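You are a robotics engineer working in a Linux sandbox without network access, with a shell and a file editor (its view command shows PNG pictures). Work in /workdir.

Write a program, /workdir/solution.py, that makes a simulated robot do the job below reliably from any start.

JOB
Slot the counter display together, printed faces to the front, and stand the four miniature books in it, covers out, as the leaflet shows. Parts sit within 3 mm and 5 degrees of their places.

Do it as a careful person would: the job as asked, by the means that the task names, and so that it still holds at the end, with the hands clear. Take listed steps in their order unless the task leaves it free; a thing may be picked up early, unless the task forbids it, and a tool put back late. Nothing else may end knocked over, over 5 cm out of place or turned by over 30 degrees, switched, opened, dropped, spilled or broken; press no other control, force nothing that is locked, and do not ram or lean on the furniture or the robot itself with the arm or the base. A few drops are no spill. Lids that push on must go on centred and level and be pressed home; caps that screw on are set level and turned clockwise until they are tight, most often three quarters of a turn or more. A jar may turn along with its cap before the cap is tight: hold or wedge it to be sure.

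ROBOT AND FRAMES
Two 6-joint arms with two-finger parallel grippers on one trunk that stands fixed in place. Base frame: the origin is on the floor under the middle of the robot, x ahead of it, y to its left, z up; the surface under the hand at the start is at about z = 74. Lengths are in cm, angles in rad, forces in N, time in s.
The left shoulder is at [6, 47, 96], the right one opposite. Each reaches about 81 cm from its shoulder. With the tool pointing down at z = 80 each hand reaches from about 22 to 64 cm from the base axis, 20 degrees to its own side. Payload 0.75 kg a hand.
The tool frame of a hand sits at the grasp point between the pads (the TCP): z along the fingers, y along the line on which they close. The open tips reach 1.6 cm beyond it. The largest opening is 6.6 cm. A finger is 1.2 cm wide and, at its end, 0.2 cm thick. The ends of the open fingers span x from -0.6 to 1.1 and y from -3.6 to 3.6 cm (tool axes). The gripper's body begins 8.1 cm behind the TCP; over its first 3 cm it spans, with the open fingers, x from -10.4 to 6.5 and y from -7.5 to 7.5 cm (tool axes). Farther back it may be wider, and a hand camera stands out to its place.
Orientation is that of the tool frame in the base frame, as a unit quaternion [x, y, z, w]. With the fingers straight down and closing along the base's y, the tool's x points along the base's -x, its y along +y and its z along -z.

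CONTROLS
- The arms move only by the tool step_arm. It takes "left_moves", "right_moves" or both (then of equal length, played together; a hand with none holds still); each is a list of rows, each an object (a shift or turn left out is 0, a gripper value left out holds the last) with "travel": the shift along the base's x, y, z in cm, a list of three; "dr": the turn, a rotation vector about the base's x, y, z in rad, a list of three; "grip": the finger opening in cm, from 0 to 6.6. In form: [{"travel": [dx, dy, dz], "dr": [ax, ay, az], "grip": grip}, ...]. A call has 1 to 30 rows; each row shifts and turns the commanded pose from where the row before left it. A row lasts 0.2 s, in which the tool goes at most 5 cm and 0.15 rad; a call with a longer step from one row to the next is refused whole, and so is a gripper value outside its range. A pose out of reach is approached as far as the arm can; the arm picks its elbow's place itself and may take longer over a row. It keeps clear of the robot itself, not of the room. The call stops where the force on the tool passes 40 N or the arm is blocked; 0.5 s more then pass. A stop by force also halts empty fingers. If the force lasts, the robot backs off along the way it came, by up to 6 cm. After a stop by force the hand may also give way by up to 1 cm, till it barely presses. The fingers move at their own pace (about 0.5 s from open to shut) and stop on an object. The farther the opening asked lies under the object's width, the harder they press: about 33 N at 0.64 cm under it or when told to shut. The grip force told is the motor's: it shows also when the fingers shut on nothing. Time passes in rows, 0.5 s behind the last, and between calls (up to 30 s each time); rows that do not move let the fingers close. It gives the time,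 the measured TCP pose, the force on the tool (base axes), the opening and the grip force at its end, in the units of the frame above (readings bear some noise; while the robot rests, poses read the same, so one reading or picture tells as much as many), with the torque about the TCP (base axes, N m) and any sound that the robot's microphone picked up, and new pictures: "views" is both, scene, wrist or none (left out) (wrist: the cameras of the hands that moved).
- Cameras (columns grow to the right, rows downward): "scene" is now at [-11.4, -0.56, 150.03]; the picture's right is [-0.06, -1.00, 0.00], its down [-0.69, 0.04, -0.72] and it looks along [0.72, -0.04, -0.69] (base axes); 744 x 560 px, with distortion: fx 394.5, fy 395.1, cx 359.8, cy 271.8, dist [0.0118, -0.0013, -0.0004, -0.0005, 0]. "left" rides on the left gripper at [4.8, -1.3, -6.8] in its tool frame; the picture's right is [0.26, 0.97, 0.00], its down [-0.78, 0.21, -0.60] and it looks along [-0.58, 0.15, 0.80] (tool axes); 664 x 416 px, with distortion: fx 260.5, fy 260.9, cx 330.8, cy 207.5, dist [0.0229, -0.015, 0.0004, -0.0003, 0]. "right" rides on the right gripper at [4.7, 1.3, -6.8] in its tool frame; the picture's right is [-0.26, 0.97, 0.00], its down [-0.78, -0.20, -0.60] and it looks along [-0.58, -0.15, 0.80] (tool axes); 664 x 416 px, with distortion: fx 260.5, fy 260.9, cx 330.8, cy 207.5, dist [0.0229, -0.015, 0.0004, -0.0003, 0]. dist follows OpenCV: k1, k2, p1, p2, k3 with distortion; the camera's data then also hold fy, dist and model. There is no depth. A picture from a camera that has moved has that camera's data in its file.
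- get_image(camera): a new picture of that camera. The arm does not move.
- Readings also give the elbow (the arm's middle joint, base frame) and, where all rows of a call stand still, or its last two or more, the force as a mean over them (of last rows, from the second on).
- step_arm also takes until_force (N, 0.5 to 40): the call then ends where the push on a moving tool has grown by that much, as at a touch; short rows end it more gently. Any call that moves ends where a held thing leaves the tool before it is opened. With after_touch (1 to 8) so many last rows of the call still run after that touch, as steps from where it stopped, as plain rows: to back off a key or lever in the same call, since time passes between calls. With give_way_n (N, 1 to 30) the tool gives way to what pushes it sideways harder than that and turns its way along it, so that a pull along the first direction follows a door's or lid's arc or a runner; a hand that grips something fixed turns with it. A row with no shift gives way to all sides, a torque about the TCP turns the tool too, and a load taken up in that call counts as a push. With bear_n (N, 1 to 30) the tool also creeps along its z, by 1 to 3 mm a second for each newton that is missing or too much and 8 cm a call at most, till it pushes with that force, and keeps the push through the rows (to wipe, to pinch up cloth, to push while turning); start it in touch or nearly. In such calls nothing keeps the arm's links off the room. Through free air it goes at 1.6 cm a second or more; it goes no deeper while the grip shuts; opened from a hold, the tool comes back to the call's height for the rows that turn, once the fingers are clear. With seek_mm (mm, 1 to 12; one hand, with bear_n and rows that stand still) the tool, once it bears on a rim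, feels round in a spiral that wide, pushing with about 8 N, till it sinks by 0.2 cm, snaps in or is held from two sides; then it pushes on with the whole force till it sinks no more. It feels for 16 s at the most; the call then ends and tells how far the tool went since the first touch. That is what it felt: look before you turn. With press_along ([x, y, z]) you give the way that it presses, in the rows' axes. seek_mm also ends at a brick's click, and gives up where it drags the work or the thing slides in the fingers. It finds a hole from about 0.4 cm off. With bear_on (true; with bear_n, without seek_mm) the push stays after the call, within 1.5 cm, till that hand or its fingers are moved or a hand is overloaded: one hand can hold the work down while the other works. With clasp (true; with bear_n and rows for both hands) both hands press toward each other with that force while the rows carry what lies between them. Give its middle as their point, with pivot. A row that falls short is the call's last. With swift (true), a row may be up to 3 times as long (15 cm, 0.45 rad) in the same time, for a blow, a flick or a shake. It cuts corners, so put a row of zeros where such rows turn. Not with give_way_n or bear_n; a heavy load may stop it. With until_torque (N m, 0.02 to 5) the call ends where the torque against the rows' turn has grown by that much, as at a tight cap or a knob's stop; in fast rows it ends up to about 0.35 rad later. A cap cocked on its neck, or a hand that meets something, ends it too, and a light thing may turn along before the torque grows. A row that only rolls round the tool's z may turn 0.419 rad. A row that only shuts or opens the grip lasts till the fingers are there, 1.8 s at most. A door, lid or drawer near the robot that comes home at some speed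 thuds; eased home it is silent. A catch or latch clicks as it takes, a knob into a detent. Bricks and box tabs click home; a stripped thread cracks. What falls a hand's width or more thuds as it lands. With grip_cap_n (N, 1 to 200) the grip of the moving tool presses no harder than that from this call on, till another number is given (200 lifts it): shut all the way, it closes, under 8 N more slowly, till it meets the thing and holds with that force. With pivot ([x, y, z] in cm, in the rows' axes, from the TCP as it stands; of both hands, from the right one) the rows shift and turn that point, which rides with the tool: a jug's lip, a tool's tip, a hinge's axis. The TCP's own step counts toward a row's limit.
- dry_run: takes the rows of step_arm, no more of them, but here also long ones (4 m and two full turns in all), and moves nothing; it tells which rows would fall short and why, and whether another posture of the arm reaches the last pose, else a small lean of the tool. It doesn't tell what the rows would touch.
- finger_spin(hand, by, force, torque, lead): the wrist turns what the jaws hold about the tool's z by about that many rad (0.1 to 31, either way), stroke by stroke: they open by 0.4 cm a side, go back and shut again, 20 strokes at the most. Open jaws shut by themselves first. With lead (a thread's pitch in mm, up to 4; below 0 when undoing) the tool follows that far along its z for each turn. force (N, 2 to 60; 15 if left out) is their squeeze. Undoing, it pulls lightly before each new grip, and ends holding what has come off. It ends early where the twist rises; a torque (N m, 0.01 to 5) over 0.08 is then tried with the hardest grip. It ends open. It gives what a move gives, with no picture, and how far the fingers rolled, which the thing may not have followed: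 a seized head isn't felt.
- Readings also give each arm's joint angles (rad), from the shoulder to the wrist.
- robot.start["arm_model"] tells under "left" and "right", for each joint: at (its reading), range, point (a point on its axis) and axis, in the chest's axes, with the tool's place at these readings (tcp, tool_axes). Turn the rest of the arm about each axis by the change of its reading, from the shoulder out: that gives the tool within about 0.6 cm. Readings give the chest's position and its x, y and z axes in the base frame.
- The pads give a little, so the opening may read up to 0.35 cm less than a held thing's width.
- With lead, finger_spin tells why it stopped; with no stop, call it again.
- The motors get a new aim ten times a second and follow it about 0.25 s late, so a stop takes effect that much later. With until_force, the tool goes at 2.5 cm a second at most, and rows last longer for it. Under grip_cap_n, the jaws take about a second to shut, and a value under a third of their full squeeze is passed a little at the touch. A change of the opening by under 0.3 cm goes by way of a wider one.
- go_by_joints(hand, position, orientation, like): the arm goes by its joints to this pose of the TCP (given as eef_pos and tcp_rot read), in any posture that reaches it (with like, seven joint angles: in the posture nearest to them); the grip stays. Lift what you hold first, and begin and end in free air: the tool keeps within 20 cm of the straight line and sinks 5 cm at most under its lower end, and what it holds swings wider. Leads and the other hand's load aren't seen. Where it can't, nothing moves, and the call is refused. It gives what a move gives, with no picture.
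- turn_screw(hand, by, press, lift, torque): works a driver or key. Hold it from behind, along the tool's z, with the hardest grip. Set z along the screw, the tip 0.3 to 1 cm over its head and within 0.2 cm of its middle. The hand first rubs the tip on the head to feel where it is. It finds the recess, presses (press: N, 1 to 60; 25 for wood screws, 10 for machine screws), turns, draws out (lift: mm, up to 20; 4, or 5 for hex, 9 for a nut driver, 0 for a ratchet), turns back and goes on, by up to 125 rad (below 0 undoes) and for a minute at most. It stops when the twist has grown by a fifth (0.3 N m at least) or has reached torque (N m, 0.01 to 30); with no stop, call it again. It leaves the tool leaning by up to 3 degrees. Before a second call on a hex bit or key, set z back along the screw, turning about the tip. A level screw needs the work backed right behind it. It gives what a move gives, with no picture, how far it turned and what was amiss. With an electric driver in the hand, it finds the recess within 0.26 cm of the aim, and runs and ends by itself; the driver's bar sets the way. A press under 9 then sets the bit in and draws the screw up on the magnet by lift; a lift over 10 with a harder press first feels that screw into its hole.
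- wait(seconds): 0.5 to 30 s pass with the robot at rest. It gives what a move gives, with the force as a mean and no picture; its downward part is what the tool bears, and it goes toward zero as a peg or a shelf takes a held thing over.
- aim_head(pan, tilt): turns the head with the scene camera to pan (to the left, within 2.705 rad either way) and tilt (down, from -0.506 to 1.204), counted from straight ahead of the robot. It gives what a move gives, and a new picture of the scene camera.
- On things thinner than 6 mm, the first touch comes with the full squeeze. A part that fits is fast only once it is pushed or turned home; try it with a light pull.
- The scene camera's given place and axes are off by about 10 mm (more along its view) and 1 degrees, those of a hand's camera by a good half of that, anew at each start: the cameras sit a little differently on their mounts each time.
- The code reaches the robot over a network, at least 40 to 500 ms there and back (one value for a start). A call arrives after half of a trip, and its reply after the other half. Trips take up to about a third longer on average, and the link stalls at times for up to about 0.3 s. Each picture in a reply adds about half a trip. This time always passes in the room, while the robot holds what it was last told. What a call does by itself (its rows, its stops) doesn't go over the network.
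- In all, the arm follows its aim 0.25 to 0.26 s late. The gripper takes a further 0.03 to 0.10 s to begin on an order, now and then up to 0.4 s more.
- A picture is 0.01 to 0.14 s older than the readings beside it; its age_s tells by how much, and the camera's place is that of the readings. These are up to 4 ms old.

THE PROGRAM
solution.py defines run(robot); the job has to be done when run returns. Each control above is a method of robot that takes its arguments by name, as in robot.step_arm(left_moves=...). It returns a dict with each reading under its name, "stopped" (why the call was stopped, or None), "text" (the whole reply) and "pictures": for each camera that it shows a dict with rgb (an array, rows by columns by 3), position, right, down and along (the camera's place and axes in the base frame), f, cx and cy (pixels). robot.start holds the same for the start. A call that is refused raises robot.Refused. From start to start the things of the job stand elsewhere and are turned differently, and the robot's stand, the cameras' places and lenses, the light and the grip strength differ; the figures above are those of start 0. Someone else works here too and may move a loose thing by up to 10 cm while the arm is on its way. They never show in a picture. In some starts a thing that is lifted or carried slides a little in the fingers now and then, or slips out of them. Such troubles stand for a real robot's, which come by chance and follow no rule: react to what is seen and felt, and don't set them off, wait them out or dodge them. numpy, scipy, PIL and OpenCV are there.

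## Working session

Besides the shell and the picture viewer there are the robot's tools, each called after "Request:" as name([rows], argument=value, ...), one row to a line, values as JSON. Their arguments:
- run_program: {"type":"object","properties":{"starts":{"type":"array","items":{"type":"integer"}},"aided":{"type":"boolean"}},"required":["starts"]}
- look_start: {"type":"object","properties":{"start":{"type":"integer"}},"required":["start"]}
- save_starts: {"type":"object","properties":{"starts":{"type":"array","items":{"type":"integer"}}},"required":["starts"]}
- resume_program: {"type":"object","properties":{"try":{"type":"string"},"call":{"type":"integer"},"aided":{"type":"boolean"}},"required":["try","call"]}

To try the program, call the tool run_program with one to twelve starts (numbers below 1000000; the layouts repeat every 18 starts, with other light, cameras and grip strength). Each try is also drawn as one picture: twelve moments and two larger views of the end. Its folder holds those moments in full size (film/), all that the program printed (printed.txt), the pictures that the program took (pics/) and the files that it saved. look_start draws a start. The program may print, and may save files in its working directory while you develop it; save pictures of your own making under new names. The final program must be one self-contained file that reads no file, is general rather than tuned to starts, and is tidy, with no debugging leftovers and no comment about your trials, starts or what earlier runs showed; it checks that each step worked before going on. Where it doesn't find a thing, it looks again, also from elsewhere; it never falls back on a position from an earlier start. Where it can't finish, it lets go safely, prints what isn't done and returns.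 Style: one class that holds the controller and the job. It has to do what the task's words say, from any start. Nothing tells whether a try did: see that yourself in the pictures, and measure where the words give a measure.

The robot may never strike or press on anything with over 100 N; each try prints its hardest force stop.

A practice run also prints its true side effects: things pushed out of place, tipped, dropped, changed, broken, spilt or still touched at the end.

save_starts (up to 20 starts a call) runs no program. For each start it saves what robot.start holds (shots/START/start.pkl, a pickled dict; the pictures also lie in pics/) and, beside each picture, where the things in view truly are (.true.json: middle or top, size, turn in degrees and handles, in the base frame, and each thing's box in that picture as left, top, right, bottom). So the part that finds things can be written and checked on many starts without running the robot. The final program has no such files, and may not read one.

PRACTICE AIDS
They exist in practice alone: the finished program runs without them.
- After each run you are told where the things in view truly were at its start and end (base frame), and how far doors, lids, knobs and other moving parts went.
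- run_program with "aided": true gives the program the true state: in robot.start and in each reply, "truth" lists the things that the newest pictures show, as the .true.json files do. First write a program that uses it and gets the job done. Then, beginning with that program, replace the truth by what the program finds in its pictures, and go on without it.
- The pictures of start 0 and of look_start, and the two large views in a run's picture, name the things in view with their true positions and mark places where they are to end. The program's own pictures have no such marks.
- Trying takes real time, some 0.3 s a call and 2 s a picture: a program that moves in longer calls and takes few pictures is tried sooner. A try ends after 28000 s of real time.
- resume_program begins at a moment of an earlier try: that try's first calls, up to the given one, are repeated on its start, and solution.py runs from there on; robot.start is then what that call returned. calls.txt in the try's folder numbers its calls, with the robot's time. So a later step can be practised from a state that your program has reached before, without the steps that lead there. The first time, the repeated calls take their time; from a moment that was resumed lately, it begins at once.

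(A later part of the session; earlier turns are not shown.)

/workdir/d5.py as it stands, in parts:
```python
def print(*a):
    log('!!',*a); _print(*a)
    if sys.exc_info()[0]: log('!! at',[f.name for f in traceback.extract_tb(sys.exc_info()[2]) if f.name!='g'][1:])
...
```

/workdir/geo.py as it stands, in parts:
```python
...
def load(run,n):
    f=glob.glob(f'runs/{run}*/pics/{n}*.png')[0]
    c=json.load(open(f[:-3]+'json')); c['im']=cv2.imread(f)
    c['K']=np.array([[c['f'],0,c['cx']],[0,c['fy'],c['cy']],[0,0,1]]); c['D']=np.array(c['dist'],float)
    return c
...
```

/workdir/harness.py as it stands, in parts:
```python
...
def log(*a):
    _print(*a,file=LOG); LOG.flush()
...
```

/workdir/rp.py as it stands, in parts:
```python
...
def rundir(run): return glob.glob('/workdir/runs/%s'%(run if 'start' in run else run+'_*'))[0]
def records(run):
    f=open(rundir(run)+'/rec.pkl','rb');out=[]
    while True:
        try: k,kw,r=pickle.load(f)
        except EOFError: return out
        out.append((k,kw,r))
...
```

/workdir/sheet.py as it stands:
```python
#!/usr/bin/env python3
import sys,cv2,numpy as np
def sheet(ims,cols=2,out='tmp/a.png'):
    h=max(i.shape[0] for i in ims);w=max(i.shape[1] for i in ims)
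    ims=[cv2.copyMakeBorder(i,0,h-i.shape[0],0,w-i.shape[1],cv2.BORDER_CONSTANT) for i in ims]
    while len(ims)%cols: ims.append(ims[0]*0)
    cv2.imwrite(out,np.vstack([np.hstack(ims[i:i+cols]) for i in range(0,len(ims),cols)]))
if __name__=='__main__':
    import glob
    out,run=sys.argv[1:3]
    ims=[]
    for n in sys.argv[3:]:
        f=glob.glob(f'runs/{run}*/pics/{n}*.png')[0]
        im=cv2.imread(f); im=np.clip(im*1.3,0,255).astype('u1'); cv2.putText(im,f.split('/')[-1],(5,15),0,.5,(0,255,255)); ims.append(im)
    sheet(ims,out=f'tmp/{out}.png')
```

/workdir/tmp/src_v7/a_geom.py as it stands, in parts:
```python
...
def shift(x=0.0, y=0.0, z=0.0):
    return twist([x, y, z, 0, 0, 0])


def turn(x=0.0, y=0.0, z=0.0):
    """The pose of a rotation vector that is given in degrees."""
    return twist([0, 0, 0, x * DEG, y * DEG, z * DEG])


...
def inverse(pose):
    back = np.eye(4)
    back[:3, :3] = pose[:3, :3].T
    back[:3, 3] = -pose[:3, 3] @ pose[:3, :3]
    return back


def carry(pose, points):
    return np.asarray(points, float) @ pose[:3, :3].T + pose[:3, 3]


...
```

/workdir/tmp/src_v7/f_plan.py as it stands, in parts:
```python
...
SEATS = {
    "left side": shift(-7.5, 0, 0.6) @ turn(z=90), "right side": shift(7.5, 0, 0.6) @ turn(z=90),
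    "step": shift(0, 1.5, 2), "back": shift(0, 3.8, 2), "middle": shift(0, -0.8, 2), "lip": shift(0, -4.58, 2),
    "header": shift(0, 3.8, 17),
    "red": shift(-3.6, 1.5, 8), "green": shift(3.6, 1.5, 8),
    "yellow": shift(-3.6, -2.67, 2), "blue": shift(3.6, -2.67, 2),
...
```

View /workdir/runs/028_start104/film.png

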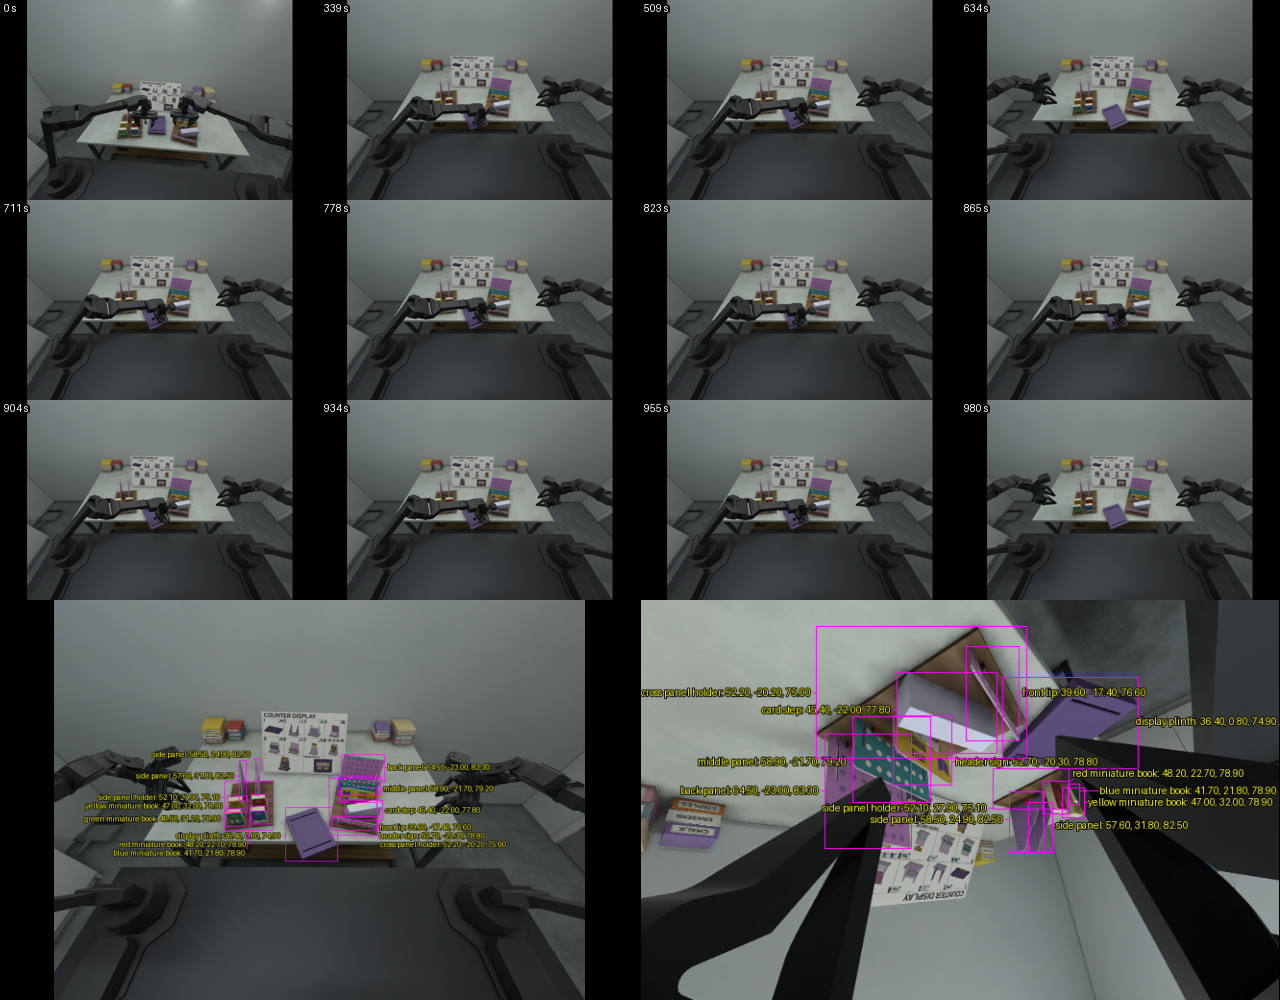

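```bash
cd /workdir; W=170 ./lg2 028_start104 'DRAG' | grep -E 'DRAG|gap|!!|THRUST|wiggle' | head -60 | tail -48; sed -n 20,26p runs/028_start104/calls.txt | cut -c1-300; python3 - <<'EOF'
import sys; sys.path.insert(0,'/workdir')
from rp import *
R=records('028_start104')
for i,(k,kw,r) in enumerate(R[:70]):
    if k=='step_arm' and i in (20,21,22,23,35,36,37,38,39,54,55,56,57,58,66,67,68,69):
        rows=kw['left_moves']; print(i,len(rows),np.sum([x.get('travel',[0,0,0]) for x in rows],0),r['left_eef_pos'],r['left_force'],r['left_wrist_torque'],r['left_finger_gap'],r['left_finger_force'],r['stopped'])
    for t in r.get('truth') or []:
        if 'plinth' in t['name'] and k=='get_image' and kw['camera']=='scene': print('   ',i,t['centre'],t['yaw'],t['tilt'])
EOF
```

```text
[54 130s] THRUST l miss [.01 -.08 .] rot [.3 .4 .1]
[55 131s] gap left .0 -> 2.28
[57 133s] gap left 2.7 -> 2.68
[60 135s] DRAG [35.81 1.16] -155 to [39. 3.06]
[67 148s] THRUST l miss [-.21 .01 -.18] rot [. -.4 -.1]
[68 149s] gap left .0 -> 2.32
[71 153s] gap left 2.7 -> 2.71
[74 155s] DRAG [36.24 1.53] -155 to [39. 3.06]
[83 173s] THRUST l miss [. .05 -.07] rot [.2 .1 -.]
[84 174s] gap left .0 -> 2.31
[87 178s] gap left 2.7 -> 2.67
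[90 180s] DRAG [36.45 1.32] -156 to [39. 3.06]
[98 196s] THRUST l miss [-.01 .02 -.07] rot [.3 -.2 -.3]
[99 197s] gap left .0 -> 2.29
[102 200s] gap left 2.7 -> 2.68
[105 202s] DRAG [36.51 1.26] -156 to [39. 3.06]
[115 224s] THRUST l miss [.01 -.09 -.03] rot [.3 -.4 -.2]
[116 225s] gap left .0 -> 2.31
[119 228s] gap left 2.7 -> 2.71
[122 230s] DRAG [36.5 1.2] -157 to [39. 3.06]
[129 244s] THRUST l miss [-.08 -.02 -.08] rot [.3 -.6 .1]
[130 245s] gap left .0 -> 2.3
[133 248s] gap left 2.7 -> 2.65
[136 251s] DRAG [36.7 1.22] -157 to [39. 3.06]
[144 266s] THRUST l miss [.01 -.02 .07] rot [.2 -.1 -.]
[145 268s] gap left .0 -> 2.27
[148 271s] gap left 2.7 -> 2.68
!! Trouble: the plinth does not come to its place
!! at ['assemble', 'set_plinth', 'set_plinth']
[156 282s] DRAG [36.55 1.04] -158 to [39. 3.02]
[163 300s] THRUST l miss [-.08 .01 -.06] rot [.3 -.5 -.3]
[164 301s] gap left .0 -> 2.28
[167 305s] gap left 2.7 -> 2.69
[170 307s] DRAG [35.99 1.65] -155 to [39. 3.02]
[178 323s] THRUST l miss [.02 -.04 .03] rot [.5 0 -.4]
[179 324s] gap left .0 -> 2.29
[182 328s] gap left 2.7 -> 2.67
[185 330s] DRAG [36.11 1.53] -154 to [39. 3.02]
[193 346s] THRUST l miss [-.03 .02 -.1] rot [.4 -.4 -.1]
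[194 347s] gap left .0 -> 2.3
[197 351s] gap left 2.7 -> 2.68
[200 353s] DRAG [36.26 1.41] -155 to [39. 3.02]
[207 367s] THRUST l miss [.2 .04 .14] rot [.2 0 -.1]
[208 368s] gap left .0 -> 2.32
[211 371s] gap left 2.7 -> 2.67
[214 373s] DRAG [36.31 1.54] -154 to [39. 3.02]
[223 392s] THRUST l miss [-.14 .01 -.16] rot [-.2 -.5 -.2]
[224 393s] gap left .0 -> 2.28
20 58.2 s step_arm
21 59.2 s step_arm
22 64.9 s step_arm
23 66.6 s wait
24 71.3 s step_arm
25 71.5 s get_image
26 71.9 s get_image
    8 [54.1, 4.6, 75.0] -179.0 0
    13 [54.1, 4.6, 75.0] -179.0 0
    16 [54.1, 4.6, 75.0] -179.0 0
20 15 [-0.   0.  -1.1] [45.15, 4.49, 77.27] [0.7, -0.1, 1.2] [0.01, 0.05, -0.05] 2.88 0.1 None
21 1 [0 0 0] [45.16, 4.54, 77.15] [-1.2, 0.4, 6.5] [-0.07, -0.06, -0.01] 2.31 33.1 None
22 30 [-13.67  -6.55   0.55] [30.31, 0.3, 77.3] [2.0, -3.4, -0.4] [-0.03, 0.02, 0.01] 0.01 25.6 stopped in row 25 (left hand): the held thing left the tool; the commanded pose is now the measured one
    25 [38.7, 2.4, 74.9] -169.0 1
    30 [38.7, 2.4, 74.9] -169.0 1
    33 [38.7, 2.4, 74.9] -169.0 1
35 15 [ 0.05 -0.22 -0.91] [29.91, 0.79, 76.92] [-0.6, 1.6, 1.7] [0.08, 0.0, -0.02] 2.9 0.0 None
36 1 [0 0 0] [30.0, 0.77, 76.91] [-1.6, 2.8, 6.8] [0.17, -0.05, 0.05] 2.3 32.9 None
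37 10 [ 1.84 -2.52  0.44] [29.19, -2.13, 76.82] [-12.0, 14.1, 6.1] [-0.02, 0.1, -0.52] 2.38 32.8 None
38 1 [-2.52 -0.65  0.54] [29.15, -2.13, 76.9] [-0.6, 2.1, -0.6] [-0.16, 0.0, -0.28] 2.37 32.5 None
39 1 [0 0 0] [28.95, -2.38, 76.92] [0.2, -1.2, 0.1] [-0.04, -0.02, -0.02] 2.74 0.0 None
    42 [36.6, 0.9, 75.4] -158.0 3
    45 [36.0, 1.0, 74.9] -156.0 1
    50 [36.0, 1.0, 74.9] -156.0 1
    53 [36.0, 1.0, 74.9] -156.0 1
54 15 [ 0.3  -0.09 -1.04] [27.76, -2.46, 76.68] [-0.2, 2.9, 2.1] [0.02, 0.02, -0.01] 2.91 0.0 None
55 1 [0 0 0] [27.81, -2.45, 76.66] [-3.4, 4.5, 2.9] [0.11, -0.13, 0.03] 2.28 33.1 None
56 1 [ 0.04 -0.18  0.83] [27.81, -2.45, 76.66] [-0.1, 2.8, -0.4] [-0.12, 0.02, -0.01] 2.28 33.1 None
57 1 [0 0 0] [27.78, -2.44, 76.72] [-1.7, 3.0, -0.1] [-0.08, -0.05, 0.0] 2.68 0.2 None
58 7 [ 0.24 -0.17  6.28] [27.97, -2.52, 81.94] [1.1, -1.9, -1.8] [-0.07, -0.08, 0.0] 2.68 0.1 None
    60 [35.9, 1.0, 74.9] -156.0 1
    63 [35.9, 1.0, 74.9] -156.0 1
    66 [35.9, 1.0, 74.9] -156.0 1
67 15 [ 0.24 -0.22 -0.9 ] [27.72, -2.7, 76.88] [0.4, -1.1, 1.0] [0.06, 0.04, 0.01] 2.86 0.0 None
68 1 [0 0 0] [27.77, -2.66, 76.85] [-1.1, 2.8, 4.3] [0.03, -0.17, 0.03] 2.32 33.0 None
69 4 [3.85 0.79 0.49] [28.68, -2.43, 76.86] [-9.5, 10.6, 4.3] [0.17, -0.11, -0.38] 2.32 32.8 None
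```

```bash
cd /workdir; cat > t49.py <<'EOF'
from rp import *
for d in sorted(glob.glob('/workdir/runs/02[4678]_*')):
    out=[]
    for fn in sorted(glob.glob(d+'/fit_0[0-2]*.pkl')):
        f=pickle.load(open(fn,'rb'))
        for t in f['truth']:
            if 'plinth' in t['name'] and (t['centre'][2]!=75.0 or t['tilt']): out.append((fn[-7:-4],*t['centre'],t['yaw'],t['tilt']))
    L=open(d+'/log.txt').read()
    if out or L.count('DRAG')>2: print(d[-12:],L.count('DRAG'),out[:3],len(out))
EOF
python3 t49.py; python3 rp.py 028_start104 6n 14n
```

```text
/024_start51 5 [] 0
/024_start52 4 [] 0
/024_start55 5 [] 0
/024_start60 5 [] 0
/024_start63 3 [] 0
/026_start68 21 [('004', 36.2, 1.8, 74.9, -164.0, 1), ('005', 36.2, 1.8, 74.9, -164.0, 1), ('006', 36.2, 1.8, 74.9, -164.0, 1)] 26
/026_start69 3 [] 0
/026_start76 1 [('027', 36.1, -10.2, 75.0, -137.0, 1)] 1
/026_start81 7 [] 0
/026_start82 3 [] 0
/027_start64 1 [('018', 40.8, -1.3, 75.0, -148.0, 1), ('019', 40.8, -1.2, 75.0, -148.0, 1)] 2
/027_start86 3 [] 0
/027_start91 3 [] 0
/027_start93 1 [('024', 35.7, -8.1, 75.0, -147.0, 1)] 1
/027_start94 2 [('021', 40.0, -10.2, 75.0, -149.0, 2)] 1
028_start104 37 [('004', 38.7, 2.4, 74.9, -169.0, 1), ('005', 38.7, 2.4, 74.9, -169.0, 1), ('006', 38.7, 2.4, 74.9, -169.0, 1)] 26
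028_start106 2 [('024', 36.2, -3.4, 75.0, -149.0, 1), ('029', 36.3, -3.4, 75.0, -149.0, 1)] 2
028_start109 3 [] 0
028_start110 7 [] 0
```

View /workdir/tmp/a.png

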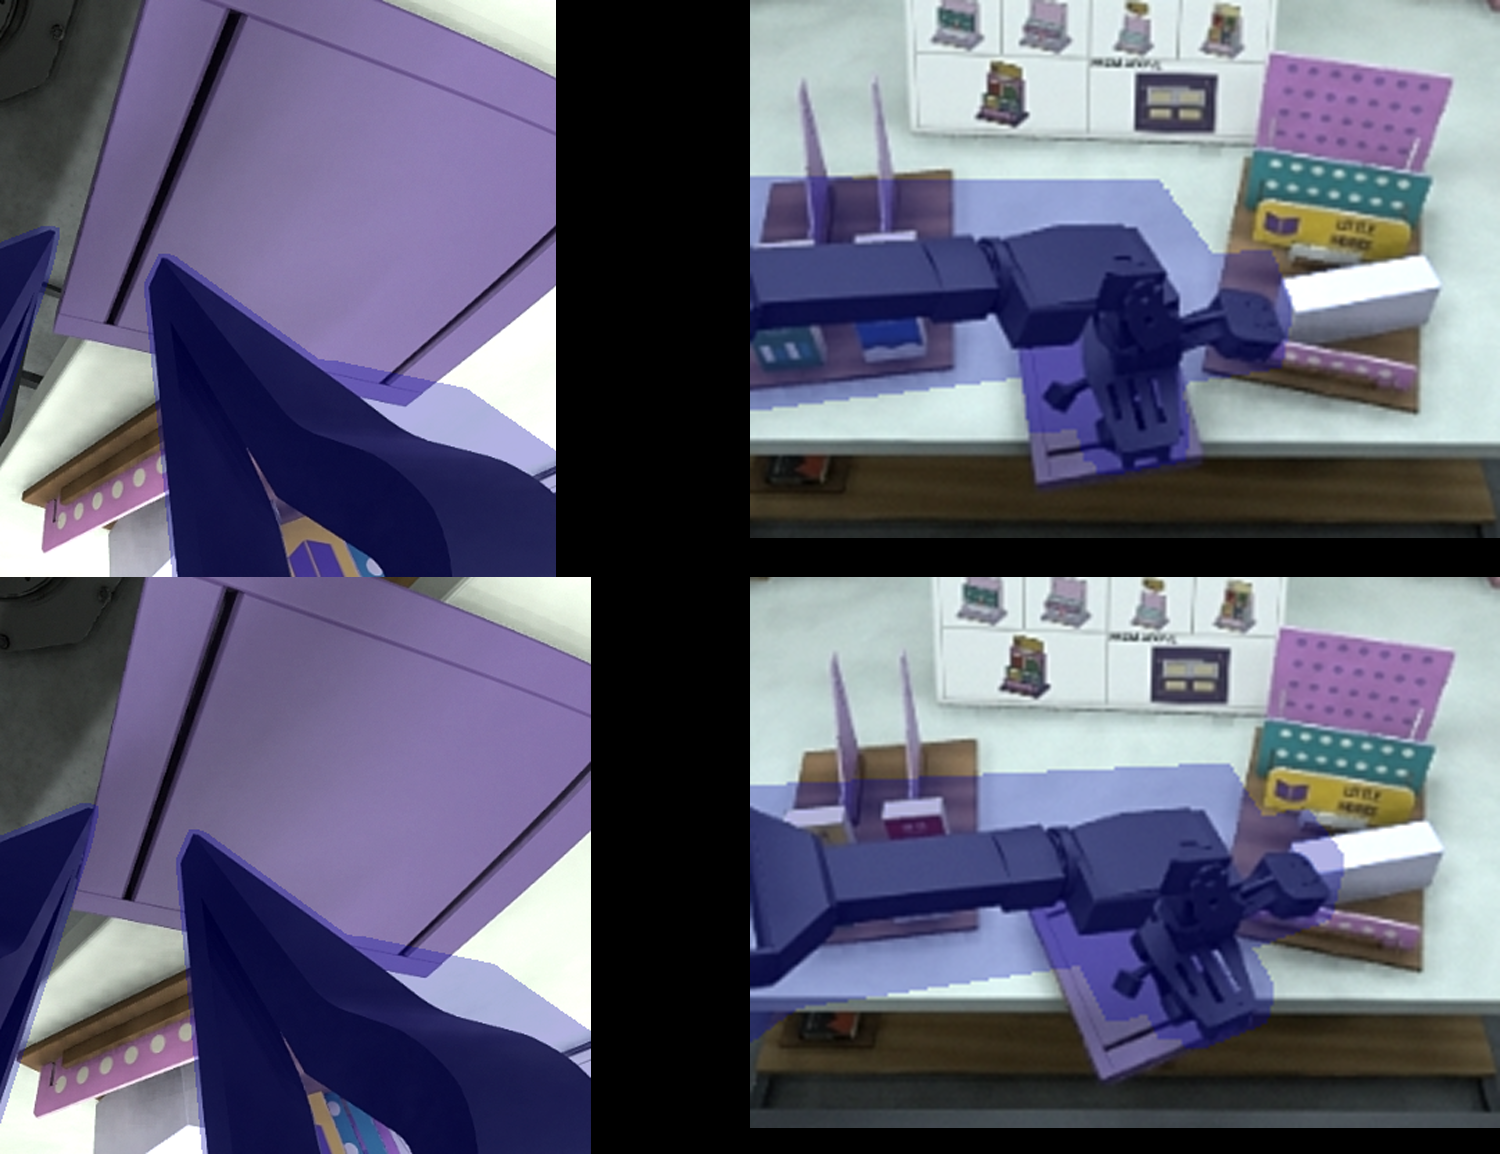

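```bash
cd /workdir; W=170 ./lg2 028_start110 'DRAG' | head -42; python3 - <<'EOF'
import sys; sys.path.insert(0,'/workdir')
from rp import *
R=records('028_start110')
for i,(k,kw,r) in enumerate(R[:135]):
    if k=='step_arm' and i in (35,36,37,38,51,52,53,54,66,67,68,69,80,81,82,83,129,130,131,132):
        rows=kw['right_moves']; print(i,len(rows),np.sum([x.get('travel',[0,0,0]) for x in rows],0),r['right_eef_pos'],r['right_force'],r['right_wrist_torque'],r['right_finger_gap'],r['stopped'])
EOF
python3 rp.py 028_start110 7z 10z
```

```text
[28 76s] DRAG [55.69 5.25] 103 to [36. -3.65]
[29 81s] reckon right [. 0 . 0 7. .]
[31 81s] fit#5 right+scene plinth 279/0.79 moved [-.02 -.21 0 0 0 .01] err [.2 .18 .02] -.0 .8s
[32 85s] stroke r miss [-.22 .11 -.02] rot [-.1 -.4 .2]
[34 85s] fit#6 right+scene plinth 259/0.72 moved [.05 -.07 0 0 0 -.33] err [.26 .25 .02] -.3 .7s
[35 89s] stroke r miss [.17 .07 -.03] rot [-.4 0 .3]
[36 92s] THRUST r miss [-.7 -.05 -.16] rot [-.6 -.7 .9]
[37 96s] wiggle .2
[38 99s] wiggle .35
[40 100s] gap right 2.7 -> 2.75
[43 102s] fit#7 right+scene plinth 302/0.79 moved [.18 -.06 0 . 0 .34] err [.18 .24 .02] .0 .4s
[43 102s] DRAG [55.98 5.54] 103 to [36. -3.65]
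[44 104s] reckon right [. 0 . 0 . 3.]
[46 104s] fit#8 right+scene plinth 298/0.79 moved [-.02 -.03 0 0 0 -.04] err [.21 .23 .02] -.0 .6s
[47 108s] stroke r miss [-.23 .13 -.11] rot [-.6 -.5 -.1]
[49 108s] fit#9 right+scene plinth 258/0.75 moved [.05 -.07 0 0 0 -.38] err [.27 .29 .02] -.4 .6s
[50 112s] stroke r miss [-.18 .09 -.12] rot [-.1 -.4 -.1]
[51 114s] stroke r miss [.13 -.06 .08] rot [.2 .1 -.]
[52 118s] THRUST r miss [-.17 0 -.39] rot [0 -.2 -.]
[53 121s] wiggle .2
[54 124s] wiggle .35
[56 126s] gap right 2.7 -> 2.67
[59 128s] fit#10 right+scene plinth 288/0.80 moved [.07 .04 0 0 0 -.88] err [.21 .25 .02] .7 .6s
[59 128s] DRAG [56.01 5.65] 102 to [36. -3.65]
[60 131s] reckon right [. 0 2. 0 -6. 1.]
[62 131s] fit#11 right+scene plinth 285/0.80 moved [-.02 -.04 0 0 0 .06] err [.25 .24 .02] .8 1.9s
[63 135s] stroke r miss [-.06 .1 -.28] rot [.3 -.1 .2]
[65 135s] fit#12 right+scene plinth 256/0.74 moved [.02 -.07 0 0 0 -.41] err [.31 .28 .02] .3 .7s
[66 139s] stroke r miss [.11 -.06 -.05] rot [-.1 .2 -.1]
[67 142s] THRUST r miss [-.27 .03 -.31] rot [-.2 -.2 -.2]
[68 146s] wiggle .2
[69 149s] wiggle .35
[71 151s] gap right 2.7 -> 2.72
[74 152s] fit#13 right+scene plinth 288/0.81 moved [.17 -.04 0 0 0 .28] err [.21 .25 .02] .6 1.4s
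[74 152s] DRAG [56.11 5.85] 102 to [36. -3.65]
[77 155s] fit#14 right+scene plinth 300/0.79 moved [-.01 -.02 0 0 0 .01] err [.23 .25 .02] .6 .7s
[78 159s] stroke r miss [.04 .02 .03] rot [.2 .2 -.2]
[80 159s] fit#15 right+scene plinth 254/0.72 moved [.02 -.08 0 0 0 -.27] err [.31 .29 .02] .4 .9s
[81 164s] THRUST r miss [-.08 .04 -.31] rot [-.1 .2 -.2]
[82 167s] wiggle .2
[83 170s] wiggle .35
[85 172s] gap right 2.7 -> 2.72
35 9 [-0.09  0.06 -0.02] [52.85, -4.39, 78.07] [-3.3, -4.1, 1.2] [-0.06, 0.05, 0.0] 2.89 None
36 15 [ 0.78  0.17 -0.91] [53.93, -4.24, 77.49] [-5.8, -6.4, 4.4] [0.11, 0.01, 0.06] 2.86 None
37 13 [-0.02  0.02 -0.1 ] [54.1, -4.18, 77.41] [-0.3, 0.1, 7.1] [0.05, 0.19, 0.06] 2.86 None
38 13 [-0.02  0.02 -0.1 ] [54.09, -4.07, 77.41] [1.9, 1.4, 5.6] [0.0, 0.12, 0.04] 2.87 None
51 9 [-0.23 -0.02 -0.18] [52.98, -4.29, 77.94] [-4.6, -4.4, 1.2] [-0.04, 0.01, 0.0] 2.93 None
52 15 [ 0.48  0.   -0.97] [53.46, -4.11, 77.41] [-7.9, -8.4, 5.7] [0.13, 0.03, 0.13] 2.9 None
53 13 [-0.02  0.02 -0.1 ] [53.61, -4.02, 77.41] [-5.6, -5.3, 3.8] [0.13, -0.03, 0.08] 2.93 None
54 13 [-0.02  0.02 -0.1 ] [53.73, -3.91, 77.39] [-4.4, -5.6, 4.6] [0.11, -0.08, 0.08] 2.93 None
66 9 [ 0.15  0.01 -0.15] [52.84, -4.18, 78.13] [-3.8, -4.7, 1.2] [-0.09, 0.04, -0.03] 2.93 None
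67 15 [ 0.38  0.09 -1.07] [53.47, -4.01, 77.41] [-7.3, -8.3, 4.3] [0.06, 0.01, 0.1] 2.89 None
68 13 [-0.02  0.02 -0.1 ] [53.61, -3.9, 77.38] [-6.2, -6.6, 5.4] [0.1, 0.06, 0.06] 2.91 None
69 13 [-0.02  0.02 -0.1 ] [53.68, -3.79, 77.41] [-1.1, -1.4, 5.2] [-0.03, 0.14, 0.04] 2.92 None
81 15 [ 0.47  0.05 -1.02] [53.38, -3.76, 77.41] [-9.5, -8.9, 6.8] [0.06, 0.05, 0.14] 2.84 None
82 13 [-0.02  0.02 -0.1 ] [53.54, -3.61, 77.4] [-7.6, -7.5, 7.7] [0.12, 0.0, 0.15] 2.84 None
83 13 [-0.02  0.02 -0.1 ] [53.64, -3.56, 77.4] [-4.8, -4.9, 8.5] [0.1, 0.01, 0.07] 2.87 None
129 15 [ 0.52 -0.06 -1.08] [52.69, -3.51, 77.41] [-7.3, -6.5, 5.3] [0.07, 0.09, 0.14] 2.8 None
130 13 [-0.02  0.02 -0.1 ] [52.93, -3.35, 77.41] [-0.3, 0.5, 5.5] [-0.01, 0.11, 0.07] 2.85 None
131 13 [-0.02  0.02 -0.1 ] [52.91, -3.32, 77.41] [0.3, -0.8, 5.7] [0.02, 0.1, 0.03] 2.85 None
132 1 [0 0 0] [52.89, -3.21, 77.39] [-0.7, 0.5, 7.1] [0.1, 0.2, 0.07] 2.29 None
```

View /workdir/tmp/a.png

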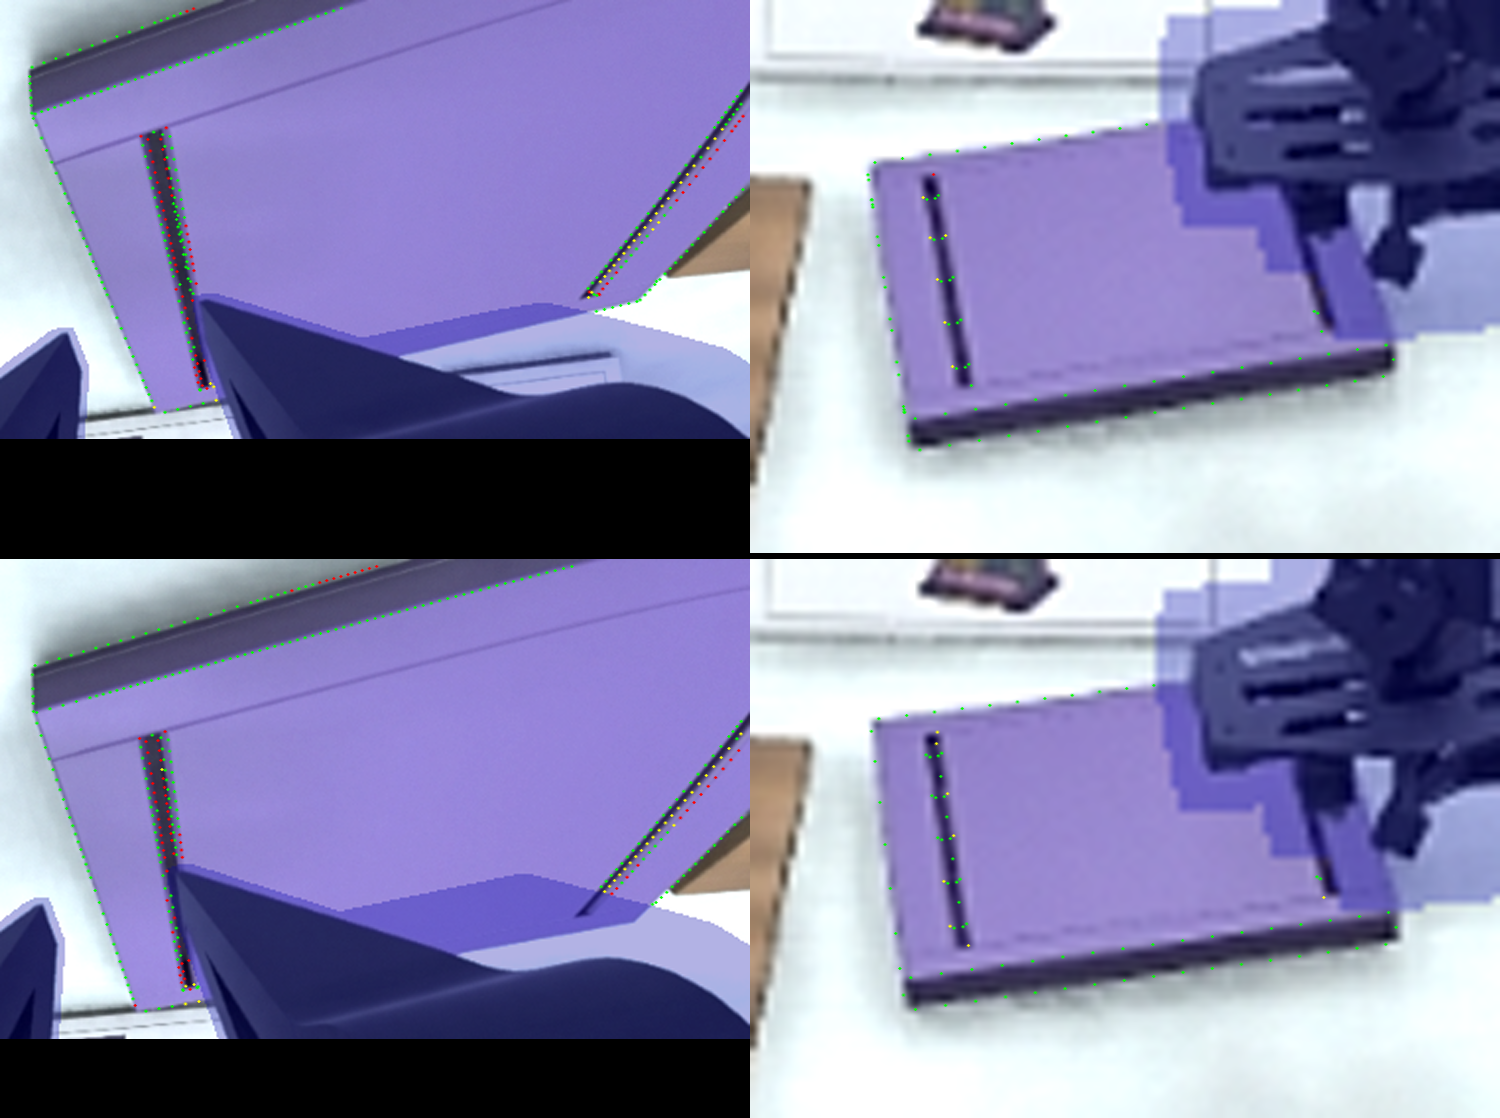

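```bash
cd /workdir; for d in runs/0*; do if [ -f $d/log.txt ] && grep -q "left the tool" $d/log.txt; then echo "$d: $(grep -E 'TAKE|DRAG|left the tool|!! at' $d/log.txt | grep -B1 -A1 'left the tool' | cut -c1-110 | tr '\n' '|')"; fi; done; ls runs | sed 's/_.*//' | uniq -c | tr '\n' ' '
```

```text
runs/023_start39: [419 882s] TAKE red cost 0.0 tilt 0|!! Trouble: the left arm was stopped: stopped in row 6 (left hand): the held thing left the tool; the commande|!! at ['assemble', 'next_book', 'turn_book', 'take', 'take', 'slide', 'slide', 'play', 'send']|[437 921s] TAKE red cost 0.3 tilt 0|!! Trouble: the left arm was stopped: stopped in row 6 (left hand): the held thing left the tool; the commande|!! at ['assemble', 'next_book', 'turn_book', 'take', 'take', 'slide', 'slide', 'play', 'send']|
runs/026_start68: [10 12s] DRAG [54.18  4.73] -179 to [36.   2.5]|!! Trouble: the left arm was stopped: stopped in row 30 (left hand): the held thing left the tool; the command|!! at ['assemble', 'set_plinth', 'set_plinth', 'drag', 'drag', 'play', 'send']|
runs/026_start69: [23 60s] DRAG [37.9  -5.24] 94 to [36. -5.]|!! Trouble: the right arm was stopped: stopped in row 14 (right hand): the held thing left the tool; the comma|!! at ['assemble', 'set_plinth', 'set_plinth', 'drag', 'drag', 'play', 'send']|
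runs/026_start79: [258 467s] TAKE lip cost 2.1 tilt 0|!! Trouble: the right arm was stopped: stopped in row 13 (right hand): the held thing left the tool; the comma|!! at ['assemble', 'fit_in', 'fit_in', 'fetch', 'travel', 'play', 'send']|
runs/027_start83: [345 808s] TAKE red cost 0.7 tilt 35|!! Trouble: the left arm was stopped: stopped in row 6 (left hand): the held thing left the tool; the commande|!! at ['assemble', 'fit_in', 'fit_in', 'fetch', 'take', 'take', 'slide', 'slide', 'play', 'send']|
runs/028_start100: [26 70s] TAKE left side cost 1.2 tilt 30|!! Trouble: the left arm was stopped: stopped in row 14 (left hand): the held thing left the tool; the command|!! at ['assemble', 'fit_in', 'fit_in', 'fetch', 'travel', 'play', 'send']|
runs/028_start104: [10 12s] DRAG [54.22  4.79] -178 to [39.    3.06]|!! Trouble: the left arm was stopped: stopped in row 25 (left hand): the held thing left the tool; the command|!! at ['assemble', 'set_plinth', 'set_plinth', 'drag', 'drag', 'play', 'send']|
      1 002       1 003       1 004       1 005       3 006       3 007       2 008       2 009       8 010       2 011       2 012       2 013       1 014       2 015       1 016       2 017       2 018       3 019       2 020       4 021       1 022       8 023      12 024       1 025      12 026      12 027      12 028 
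```

```bash
cd /workdir; W=190 ./lg2 028_start103 'TAKE step' | grep -E 'FREE|PUSHED (to -.10 )?(step|back|green|red)|!!|REVIEW|END|LINED (step|red)' | head -50; python3 - <<'EOF'
import sys; sys.path.insert(0,'/workdir')
from rp import *
last=None
for fn in sorted(glob.glob(rundir('028_start103')+'/fit_*.pkl'))[20:]:
    f=pickle.load(open(fn,'rb'))
    T={t['name']:t for t in f['truth']}
    if 'card step' in T and 'display plinth' in T:
        t,p=T['card step'],T['display plinth']
        s=(t['centre'],t['yaw'],p['centre'],p['yaw'])
        if s!=last and t['centre'][2]<79.2:
            P=shift(*p['centre'])@turn(z=p['yaw'])@shift(z=-1)
            print(fn[-7:-4],f['names'][0],s,carry(inverse(P@SEATS['step']),t['centre'])[:2], 'est',(inverse(SEATS['step'])@f['after']['step'].pose)[:2,3] if f['after']['step'].parent=='plinth' else '')
        last=s
EOF
```

```text
[76 187s] FREE fault .00 left side ends [-.04 -.01 -.01] [-.04 -.04 -.02] lean -.2 mid [-.04 .01 -.01] true [.07 .06 .] yaw 0 tilt 0 Fz -1.9
[111 255s] FREE fault .02 right side ends [. .01 .02] [. -.02 .] lean -.0 mid [.02 0 .01] true [-.01 .02 .] yaw 0 tilt 0 Fz -1.6
[146 336s] LINED step ends [.06 -.19 .31] [.06 -.03 .29] lean .2 mid [.06 -.12 .3] true [.05 -.14 .3] yaw 0 tilt 0 Fz .6
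[149 342s] PUSHED to -.10 step ends [-.04 .16 -.09] [-.04 .23 .02] lean .3 mid [-.06 .18 -.03] true [-.07 .2 .] yaw 0 tilt 0 Fz 7.3
[152 347s] PUSHED to -.10 step ends [.12 .17 -.09] [.12 .2 -.01] lean .1 mid [.1 .18 -.05] true [.07 .22 .] yaw 0 tilt 0 Fz 7.4
[155 352s] PUSHED to -.10 step ends [.05 -.1 -.09] [.05 .01 -.03] lean -.2 mid [.04 -.03 -.06] true [.03 0 .] yaw 0 tilt 0 Fz 7.2
[160 358s] FREE fault .14 step ends [-.02 -.12 -.02] [-.02 .03 -.03] lean .0 mid [-.02 -.04 -.02] true [.03 0 .] yaw 0 tilt 0 Fz -2.7
[220 510s] PUSHED to -.10 back ends [-.03 -.03 .] [-.04 -.06 .28] lean .1 mid [-.19 -.06 .14] true [-.25 -.05 .2] yaw 0 tilt 1 Fz 8.2
[225 516s] FREE fault .04 back ends [.06 -.09 .06] [.06 -.1 .04] lean -.2 mid [.06 -.06 .05] true [.03 -.02 .] yaw 0 tilt 0 Fz -1.3
[285 648s] FREE fault .02 middle ends [.05 0 -.03] [.05 -.02 .02] lean .1 mid [.04 -.01 -.] true [.09 .1 .] yaw 0 tilt 0 Fz -2.5
[321 751s] FREE fault .00 lip ends [.04 .01 -.06] [.04 .05 -.04] lean 1.3 mid [.03 -.01 -.05] true [.05 .1 -.] yaw 0 tilt 0 Fz -.4
[354 827s] FREE fault .02 header ends [-.02 -.12 -.02] [-.02 -.04 -.] lean .7 mid [-.03 -.13 -.01] true [.03 -.02 .] yaw 0 tilt 0 Fz -1.2
[377 878s] LINED red ends [0 -.24 3.17] [0 -.23 3.18] lean -1.5 mid [-.01 -.13 3.17] true [.07 -.01 2.] yaw 0 tilt 0 Fz .1
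[386 896s] LINED red ends [. -.26 1.04] [. -.28 1.06] lean -2.2 mid [-.01 -.11 1.05] true [-.01 .05 -.] yaw 0 tilt 3 Fz 8.9
[389 902s] PUSHED to -.10 red ends [.05 -.1 -.02] [.05 -.11 .01] lean -4.1 mid [.03 .19 -.02] true [.02 .41 -.] yaw 0 tilt 6 Fz 14.1
!! Trouble: the left hand cannot reach
!! at ['assemble', 'fit_in', 'fit_in', 'lower', 'centre', 'push', 'push', 'stroke', 'stroke', 'path_for']
[422 982s] LINED red ends [.07 .16 3.43] [.07 .11 3.44] lean .1 mid [.06 .13 3.43] true [.1 .35 3.5] yaw 0 tilt 0 Fz .9
[428 993s] LINED red ends [.1 .11 .5] [.1 .09 .54] lean .3 mid [.07 .08 .52] true [.11 .21 .5] yaw 0 tilt 0 Fz .1
[431 998s] PUSHED to -.10 red ends [.09 .03 -.06] [.09 .05 -.04] lean .3 mid [.08 .01 -.05] true [.05 .13 -.] yaw 1 tilt 0 Fz 1.8
[436 1005s] FREE fault .11 red ends [.1 -.07 -.03] [.1 .02 -.03] lean .0 mid [.1 -.03 -.03] true [.11 .21 -.] yaw 1 tilt 0 Fz -.2
[471 1075s] FREE fault .09 yellow ends [-.02 -.1 -.04] [-.02 -.07 -.04] lean .0 mid [-.02 -.08 -.04] true [.01 .02 -.] yaw 0 tilt 0 Fz -1.0
[501 1141s] PUSHED to -.10 green ends [-.14 .05 .01] [-.14 .07 .01] lean .1 mid [-.14 .05 .01] true [-.18 .27 .1] yaw 0 tilt 3 Fz 3.1
[504 1147s] PUSHED to -.10 green ends [.08 .32 -.03] [.08 .3 -.02] lean 2.3 mid [.07 .14 -.03] true [.03 .23 .1] yaw 0 tilt 3 Fz 3.5
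[507 1152s] PUSHED to -.10 green ends [-.02 -.15 -.07] [-.02 -.14 -.05] lean -.1 mid [-.03 -.14 -.06] true [-.07 -.07 -.] yaw 0 tilt 1 Fz 1.5
[510 1158s] PUSHED to -.10 green ends [-.04 -.1 -.09] [-.04 -.07 -.06] lean -.3 mid [-.06 -.06 -.08] true [-.09 .07 -.] yaw 0 tilt 1 Fz 2.0
[515 1164s] FREE fault .35 green ends [-.32 -.16 -.01] [-.32 -.14 -.01] lean -.0 mid [-.32 -.15 -.01] true [-.29 -.02 -.] yaw 0 tilt 0 Fz -.1
[535 1202s] PUSHED to -.10 green ends [-.05 .28 -.13] [-.05 .27 -.12] lean -.3 mid [-.05 .3 -.12] true [-.06 .43 -.] yaw -1 tilt 0 Fz 7.5
[538 1208s] PUSHED to -.10 green ends [-.17 -.25 -.09] [-.17 -.25 -.08] lean .1 mid [-.18 -.25 -.08] true [-.21 -.09 -.] yaw 0 tilt 1 Fz 3.3
[541 1213s] PUSHED to -.10 green ends [.01 .06 -.08] [.01 .07 -.08] lean -.1 mid [.01 .08 -.08] true [.03 .23 -.] yaw 0 tilt 1 Fz 1.7
[546 1220s] FREE fault .17 green ends [.01 .17 -.01] [.01 .15 -.01] lean .0 mid [.01 .16 -.01] true [.03 .23 -.] yaw 0 tilt 0 Fz .0
[582 1291s] FREE fault .15 blue ends [.01 -.14 -.02] [.01 -.16 -.03] lean .0 mid [.01 -.15 -.03] true [.01 -.02 -.] yaw 0 tilt 0 Fz -1.6
[592 1301s] REVIEW fault .13 red ends [-.03 -.02 -.04] [-.03 .19 -.03] lean .2 mid [-.04 .07 -.04] true [-.03 .19 -.] yaw 1 tilt 0 Fz .2
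[592 1301s] REVIEW fault .19 green ends [.03 .18 -.03] [.03 .19 -.03] lean .1 mid [.03 .18 -.03] true [.03 .23 -.] yaw 0 tilt 0 Fz .2
[592 1301s] REVIEW fault .09 yellow ends [-.02 -.11 -.06] [-.02 -.02 -.06] lean -.0 mid [-.02 -.06 -.06] true [.01 .02 -.] yaw 0 tilt 0 Fz .2
[592 1301s] REVIEW fault .17 blue ends [.03 -.16 -.03] [.03 -.17 -.03] lean .0 mid [.03 -.17 -.03] true [.01 -.02 -.] yaw 0 tilt 0 Fz .2
[595 1316s] END left side fault .00 true [.15 0 .] yaw 0 tilt 0
[595 1316s] END right side fault .00 true [.07 -.04 .] yaw 0 tilt 0
[595 1316s] END step fault .18 true [0 .28 .] yaw 0 tilt 0
[595 1316s] END back fault .05 true [.02 .12 .] yaw 0 tilt 1
[595 1316s] END middle fault .00 true [.09 .1 .] yaw 0 tilt 0
[595 1316s] END lip fault .01 true [.05 .1 -.] yaw 0 tilt 0
[595 1316s] END header fault .03 true [.03 -.02 .] yaw 0 tilt 1
[595 1316s] END red fault .13 true [-.03 .19 -.] yaw 1 tilt 0
[595 1316s] END green fault .19 true [.03 .23 -.] yaw 0 tilt 0
[595 1316s] END yellow fault .09 true [.01 .02 -.] yaw 0 tilt 0
[595 1316s] END blue fault .17 true [.01 -.02 -.] yaw 0 tilt 0
!! The display is assembled and the books are in it.
021 right side ([40.1, -20.2, 77.8], -90.0, [37.2, 3.9, 75.0], -142.0) [12.55 19.28] est 
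031 step ([38.3, 2.6, 79.0], -142.0, [37.2, 3.9, 75.0], -142.0) [-0.07  0.2 ] est 
032 step ([38.2, 2.5, 79.0], -142.0, [37.2, 3.9, 75.0], -142.0) [0.07 0.22] est 
033 step ([38.1, 2.7, 79.0], -142.0, [37.2, 3.9, 75.0], -142.0) [ 0.03 -0.  ] est 
045 back ([38.0, 2.7, 79.0], -142.0, [37.2, 3.9, 75.0], -142.0) [ 0.11 -0.06] est [ 0.08 -0.05]
046 back ([38.1, 2.7, 79.0], -142.0, [37.2, 3.9, 75.0], -142.0) [ 0.03 -0.  ] est [ 0.03 -0.04]
047 back ([38.2, 2.8, 79.0], -142.0, [37.2, 3.9, 75.0], -142.0) [-0.11 -0.02] est [-0.   -0.08]
059 middle ([38.2, 2.7, 79.0], -142.0, [37.2, 3.9, 75.0], -142.0) [-0.05  0.06] est [-0.03  0.  ]
068 lip ([38.2, 2.6, 79.0], -142.0, [37.2, 3.9, 75.0], -142.0) [0.01 0.14] est [-0.04 -0.01]
087 red ([38.4, 2.5, 79.0], -142.0, [37.2, 3.9, 75.0], -142.0) [-0.08  0.34] est [-0.02  0.09]
116 green ([38.3, 2.5, 79.0], -142.0, [37.2, 3.9, 75.0], -142.0) [-0.    0.28] est [-0.06  0.17]
117 green ([38.4, 2.5, 79.0], -142.0, [37.2, 3.9, 75.0], -142.0) [-0.08  0.34] est [-0.06  0.17]
126 green ([38.3, 2.5, 79.0], -142.0, [37.2, 3.9, 75.0], -142.0) [-0.    0.28] est [-0.06  0.14]
```

```bash
cd /workdir; W=190 ./lg2 028_start103 'TAKE red' | head -34; python3 rp.py 028_start103 83z 84z 85z
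```

```text
[361 848s] TAKE red cost .6 tilt 35
[362 850s] reckon left [. 0 . -8. 0 15.]
[364 850s] fit#82 left+scene red 71/0.99 moved [.08 .09 .01 .01 .01 .65] err [.16 .04 -.01] .1 1.5s
[365 856s] stroke l miss [-.04 -.08 -.08] rot [-.1 -.2 .2]
[367 856s] fit#83 left+scene red 82/0.98 moved [. -.05 .01 -.03 .02 .14] err [.11 .03 -.] .3 1.1s
[368 862s] THRUST l miss [0 -.22 -.] rot [.1 -.2 .1]
[369 864s] gap left .0 -> 5.53
[371 871s] reckon left [2. 0 7. -11. -6. 3.]
[372 873s] reckon right [-2. 0 . 12. -1. -8.]
[374 873s] fit#84 left+right red 128/0.50 moved [-.16 -.27 .04 -.44 .19 .08] err [.25 -.06 1.34] -.1 2.6s
[375 878s] stroke l miss [-.01 -.12 .14] rot [0 -.1 .1]
[377 878s] fit#85 left+right red 124/0.57 moved [.01 -.13 -.22 -1.45 -.03 .01] err [.29 -.02 1.18] .4 2.0s
[377 878s] LINED red ends [0 -.24 3.17] [0 -.23 3.18] lean -1.5 mid [-.01 -.13 3.17] true [.07 -.01 2.] yaw 0 tilt 0 Fz .1
[378 884s] THRUST l miss [-.09 .02 -.02] rot [-.2 .1 .]
[380 884s] fit#86 left+right red 118/0.48 moved [-.04 0 -.1 .25 0 -.14] err [.26 -.06 1.09] .2 1.1s
[380 884s] PUSHED to 2.20 red ends [-.14 0 2.09] [-.14 -.01 2.08] lean .1 mid [-.13 -.01 2.08] true [-.09 .11 1.] yaw 0 tilt 1 Fz .9
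[381 888s] stroke l miss [-.11 .42 .55] rot [.9 .2 .1]
[382 891s] stroke l miss [.01 .29 .52] rot [.7 -.1 .1]
[383 894s] stroke l miss [. .37 .53] rot [.8 -.2 .3]
[384 896s] stroke l miss [-.08 .28 .55] rot [.4 0 .1]
[386 896s] fit#87 left+right red 114/0.44 moved [.05 -.42 0 -2.67 -.26 -.37] err [.32 -.14 1.05] .0 1.9s
[386 896s] LINED red ends [. -.26 1.04] [. -.28 1.06] lean -2.2 mid [-.01 -.11 1.05] true [-.01 .05 -.] yaw 0 tilt 3 Fz 8.9
[387 902s] THRUST l miss [.02 .71 1.09] rot [1.5 .1 -.2]
[389 902s] fit#88 left+right red 105/0.88 moved [.04 -.78 -.97 -5.62 -.38 .02] err [.3 -.15 -.01] .1 1.9s
[389 902s] PUSHED to -.10 red ends [.05 -.1 -.02] [.05 -.11 .01] lean -4.1 mid [.03 .19 -.02] true [.02 .41 -.] yaw 0 tilt 6 Fz 14.1
!! Trouble: the left hand cannot reach
!! at ['assemble', 'fit_in', 'fit_in', 'lower', 'centre', 'push', 'push', 'stroke', 'stroke', 'path_for']
[391 910s] RECOVER
[392 915s] reckon right [. 0 . 0 -7. -7.]
[395 915s] fit#89 scene+left+right cross holder 444/0.76 moved [-.01 -.09 0 .01 -.01 -.37] err [.27 -.02 -.01] .8 6.6s
[395 915s] cross holder [46.87 -20.32 73.99] -90 err [.27 -.02 -.01] .8 
[395 915s] lip [34.56 7.39 75.99] -142 err [.12 -.06 -.01] .0 
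[395 915s] header [39.72 .85 91.02] -142 err [.1 -.02 .02] .3 
[395 915s] middle [36.89 4.39 75.96] -142 err [.16 .02 -.04] .0 
```

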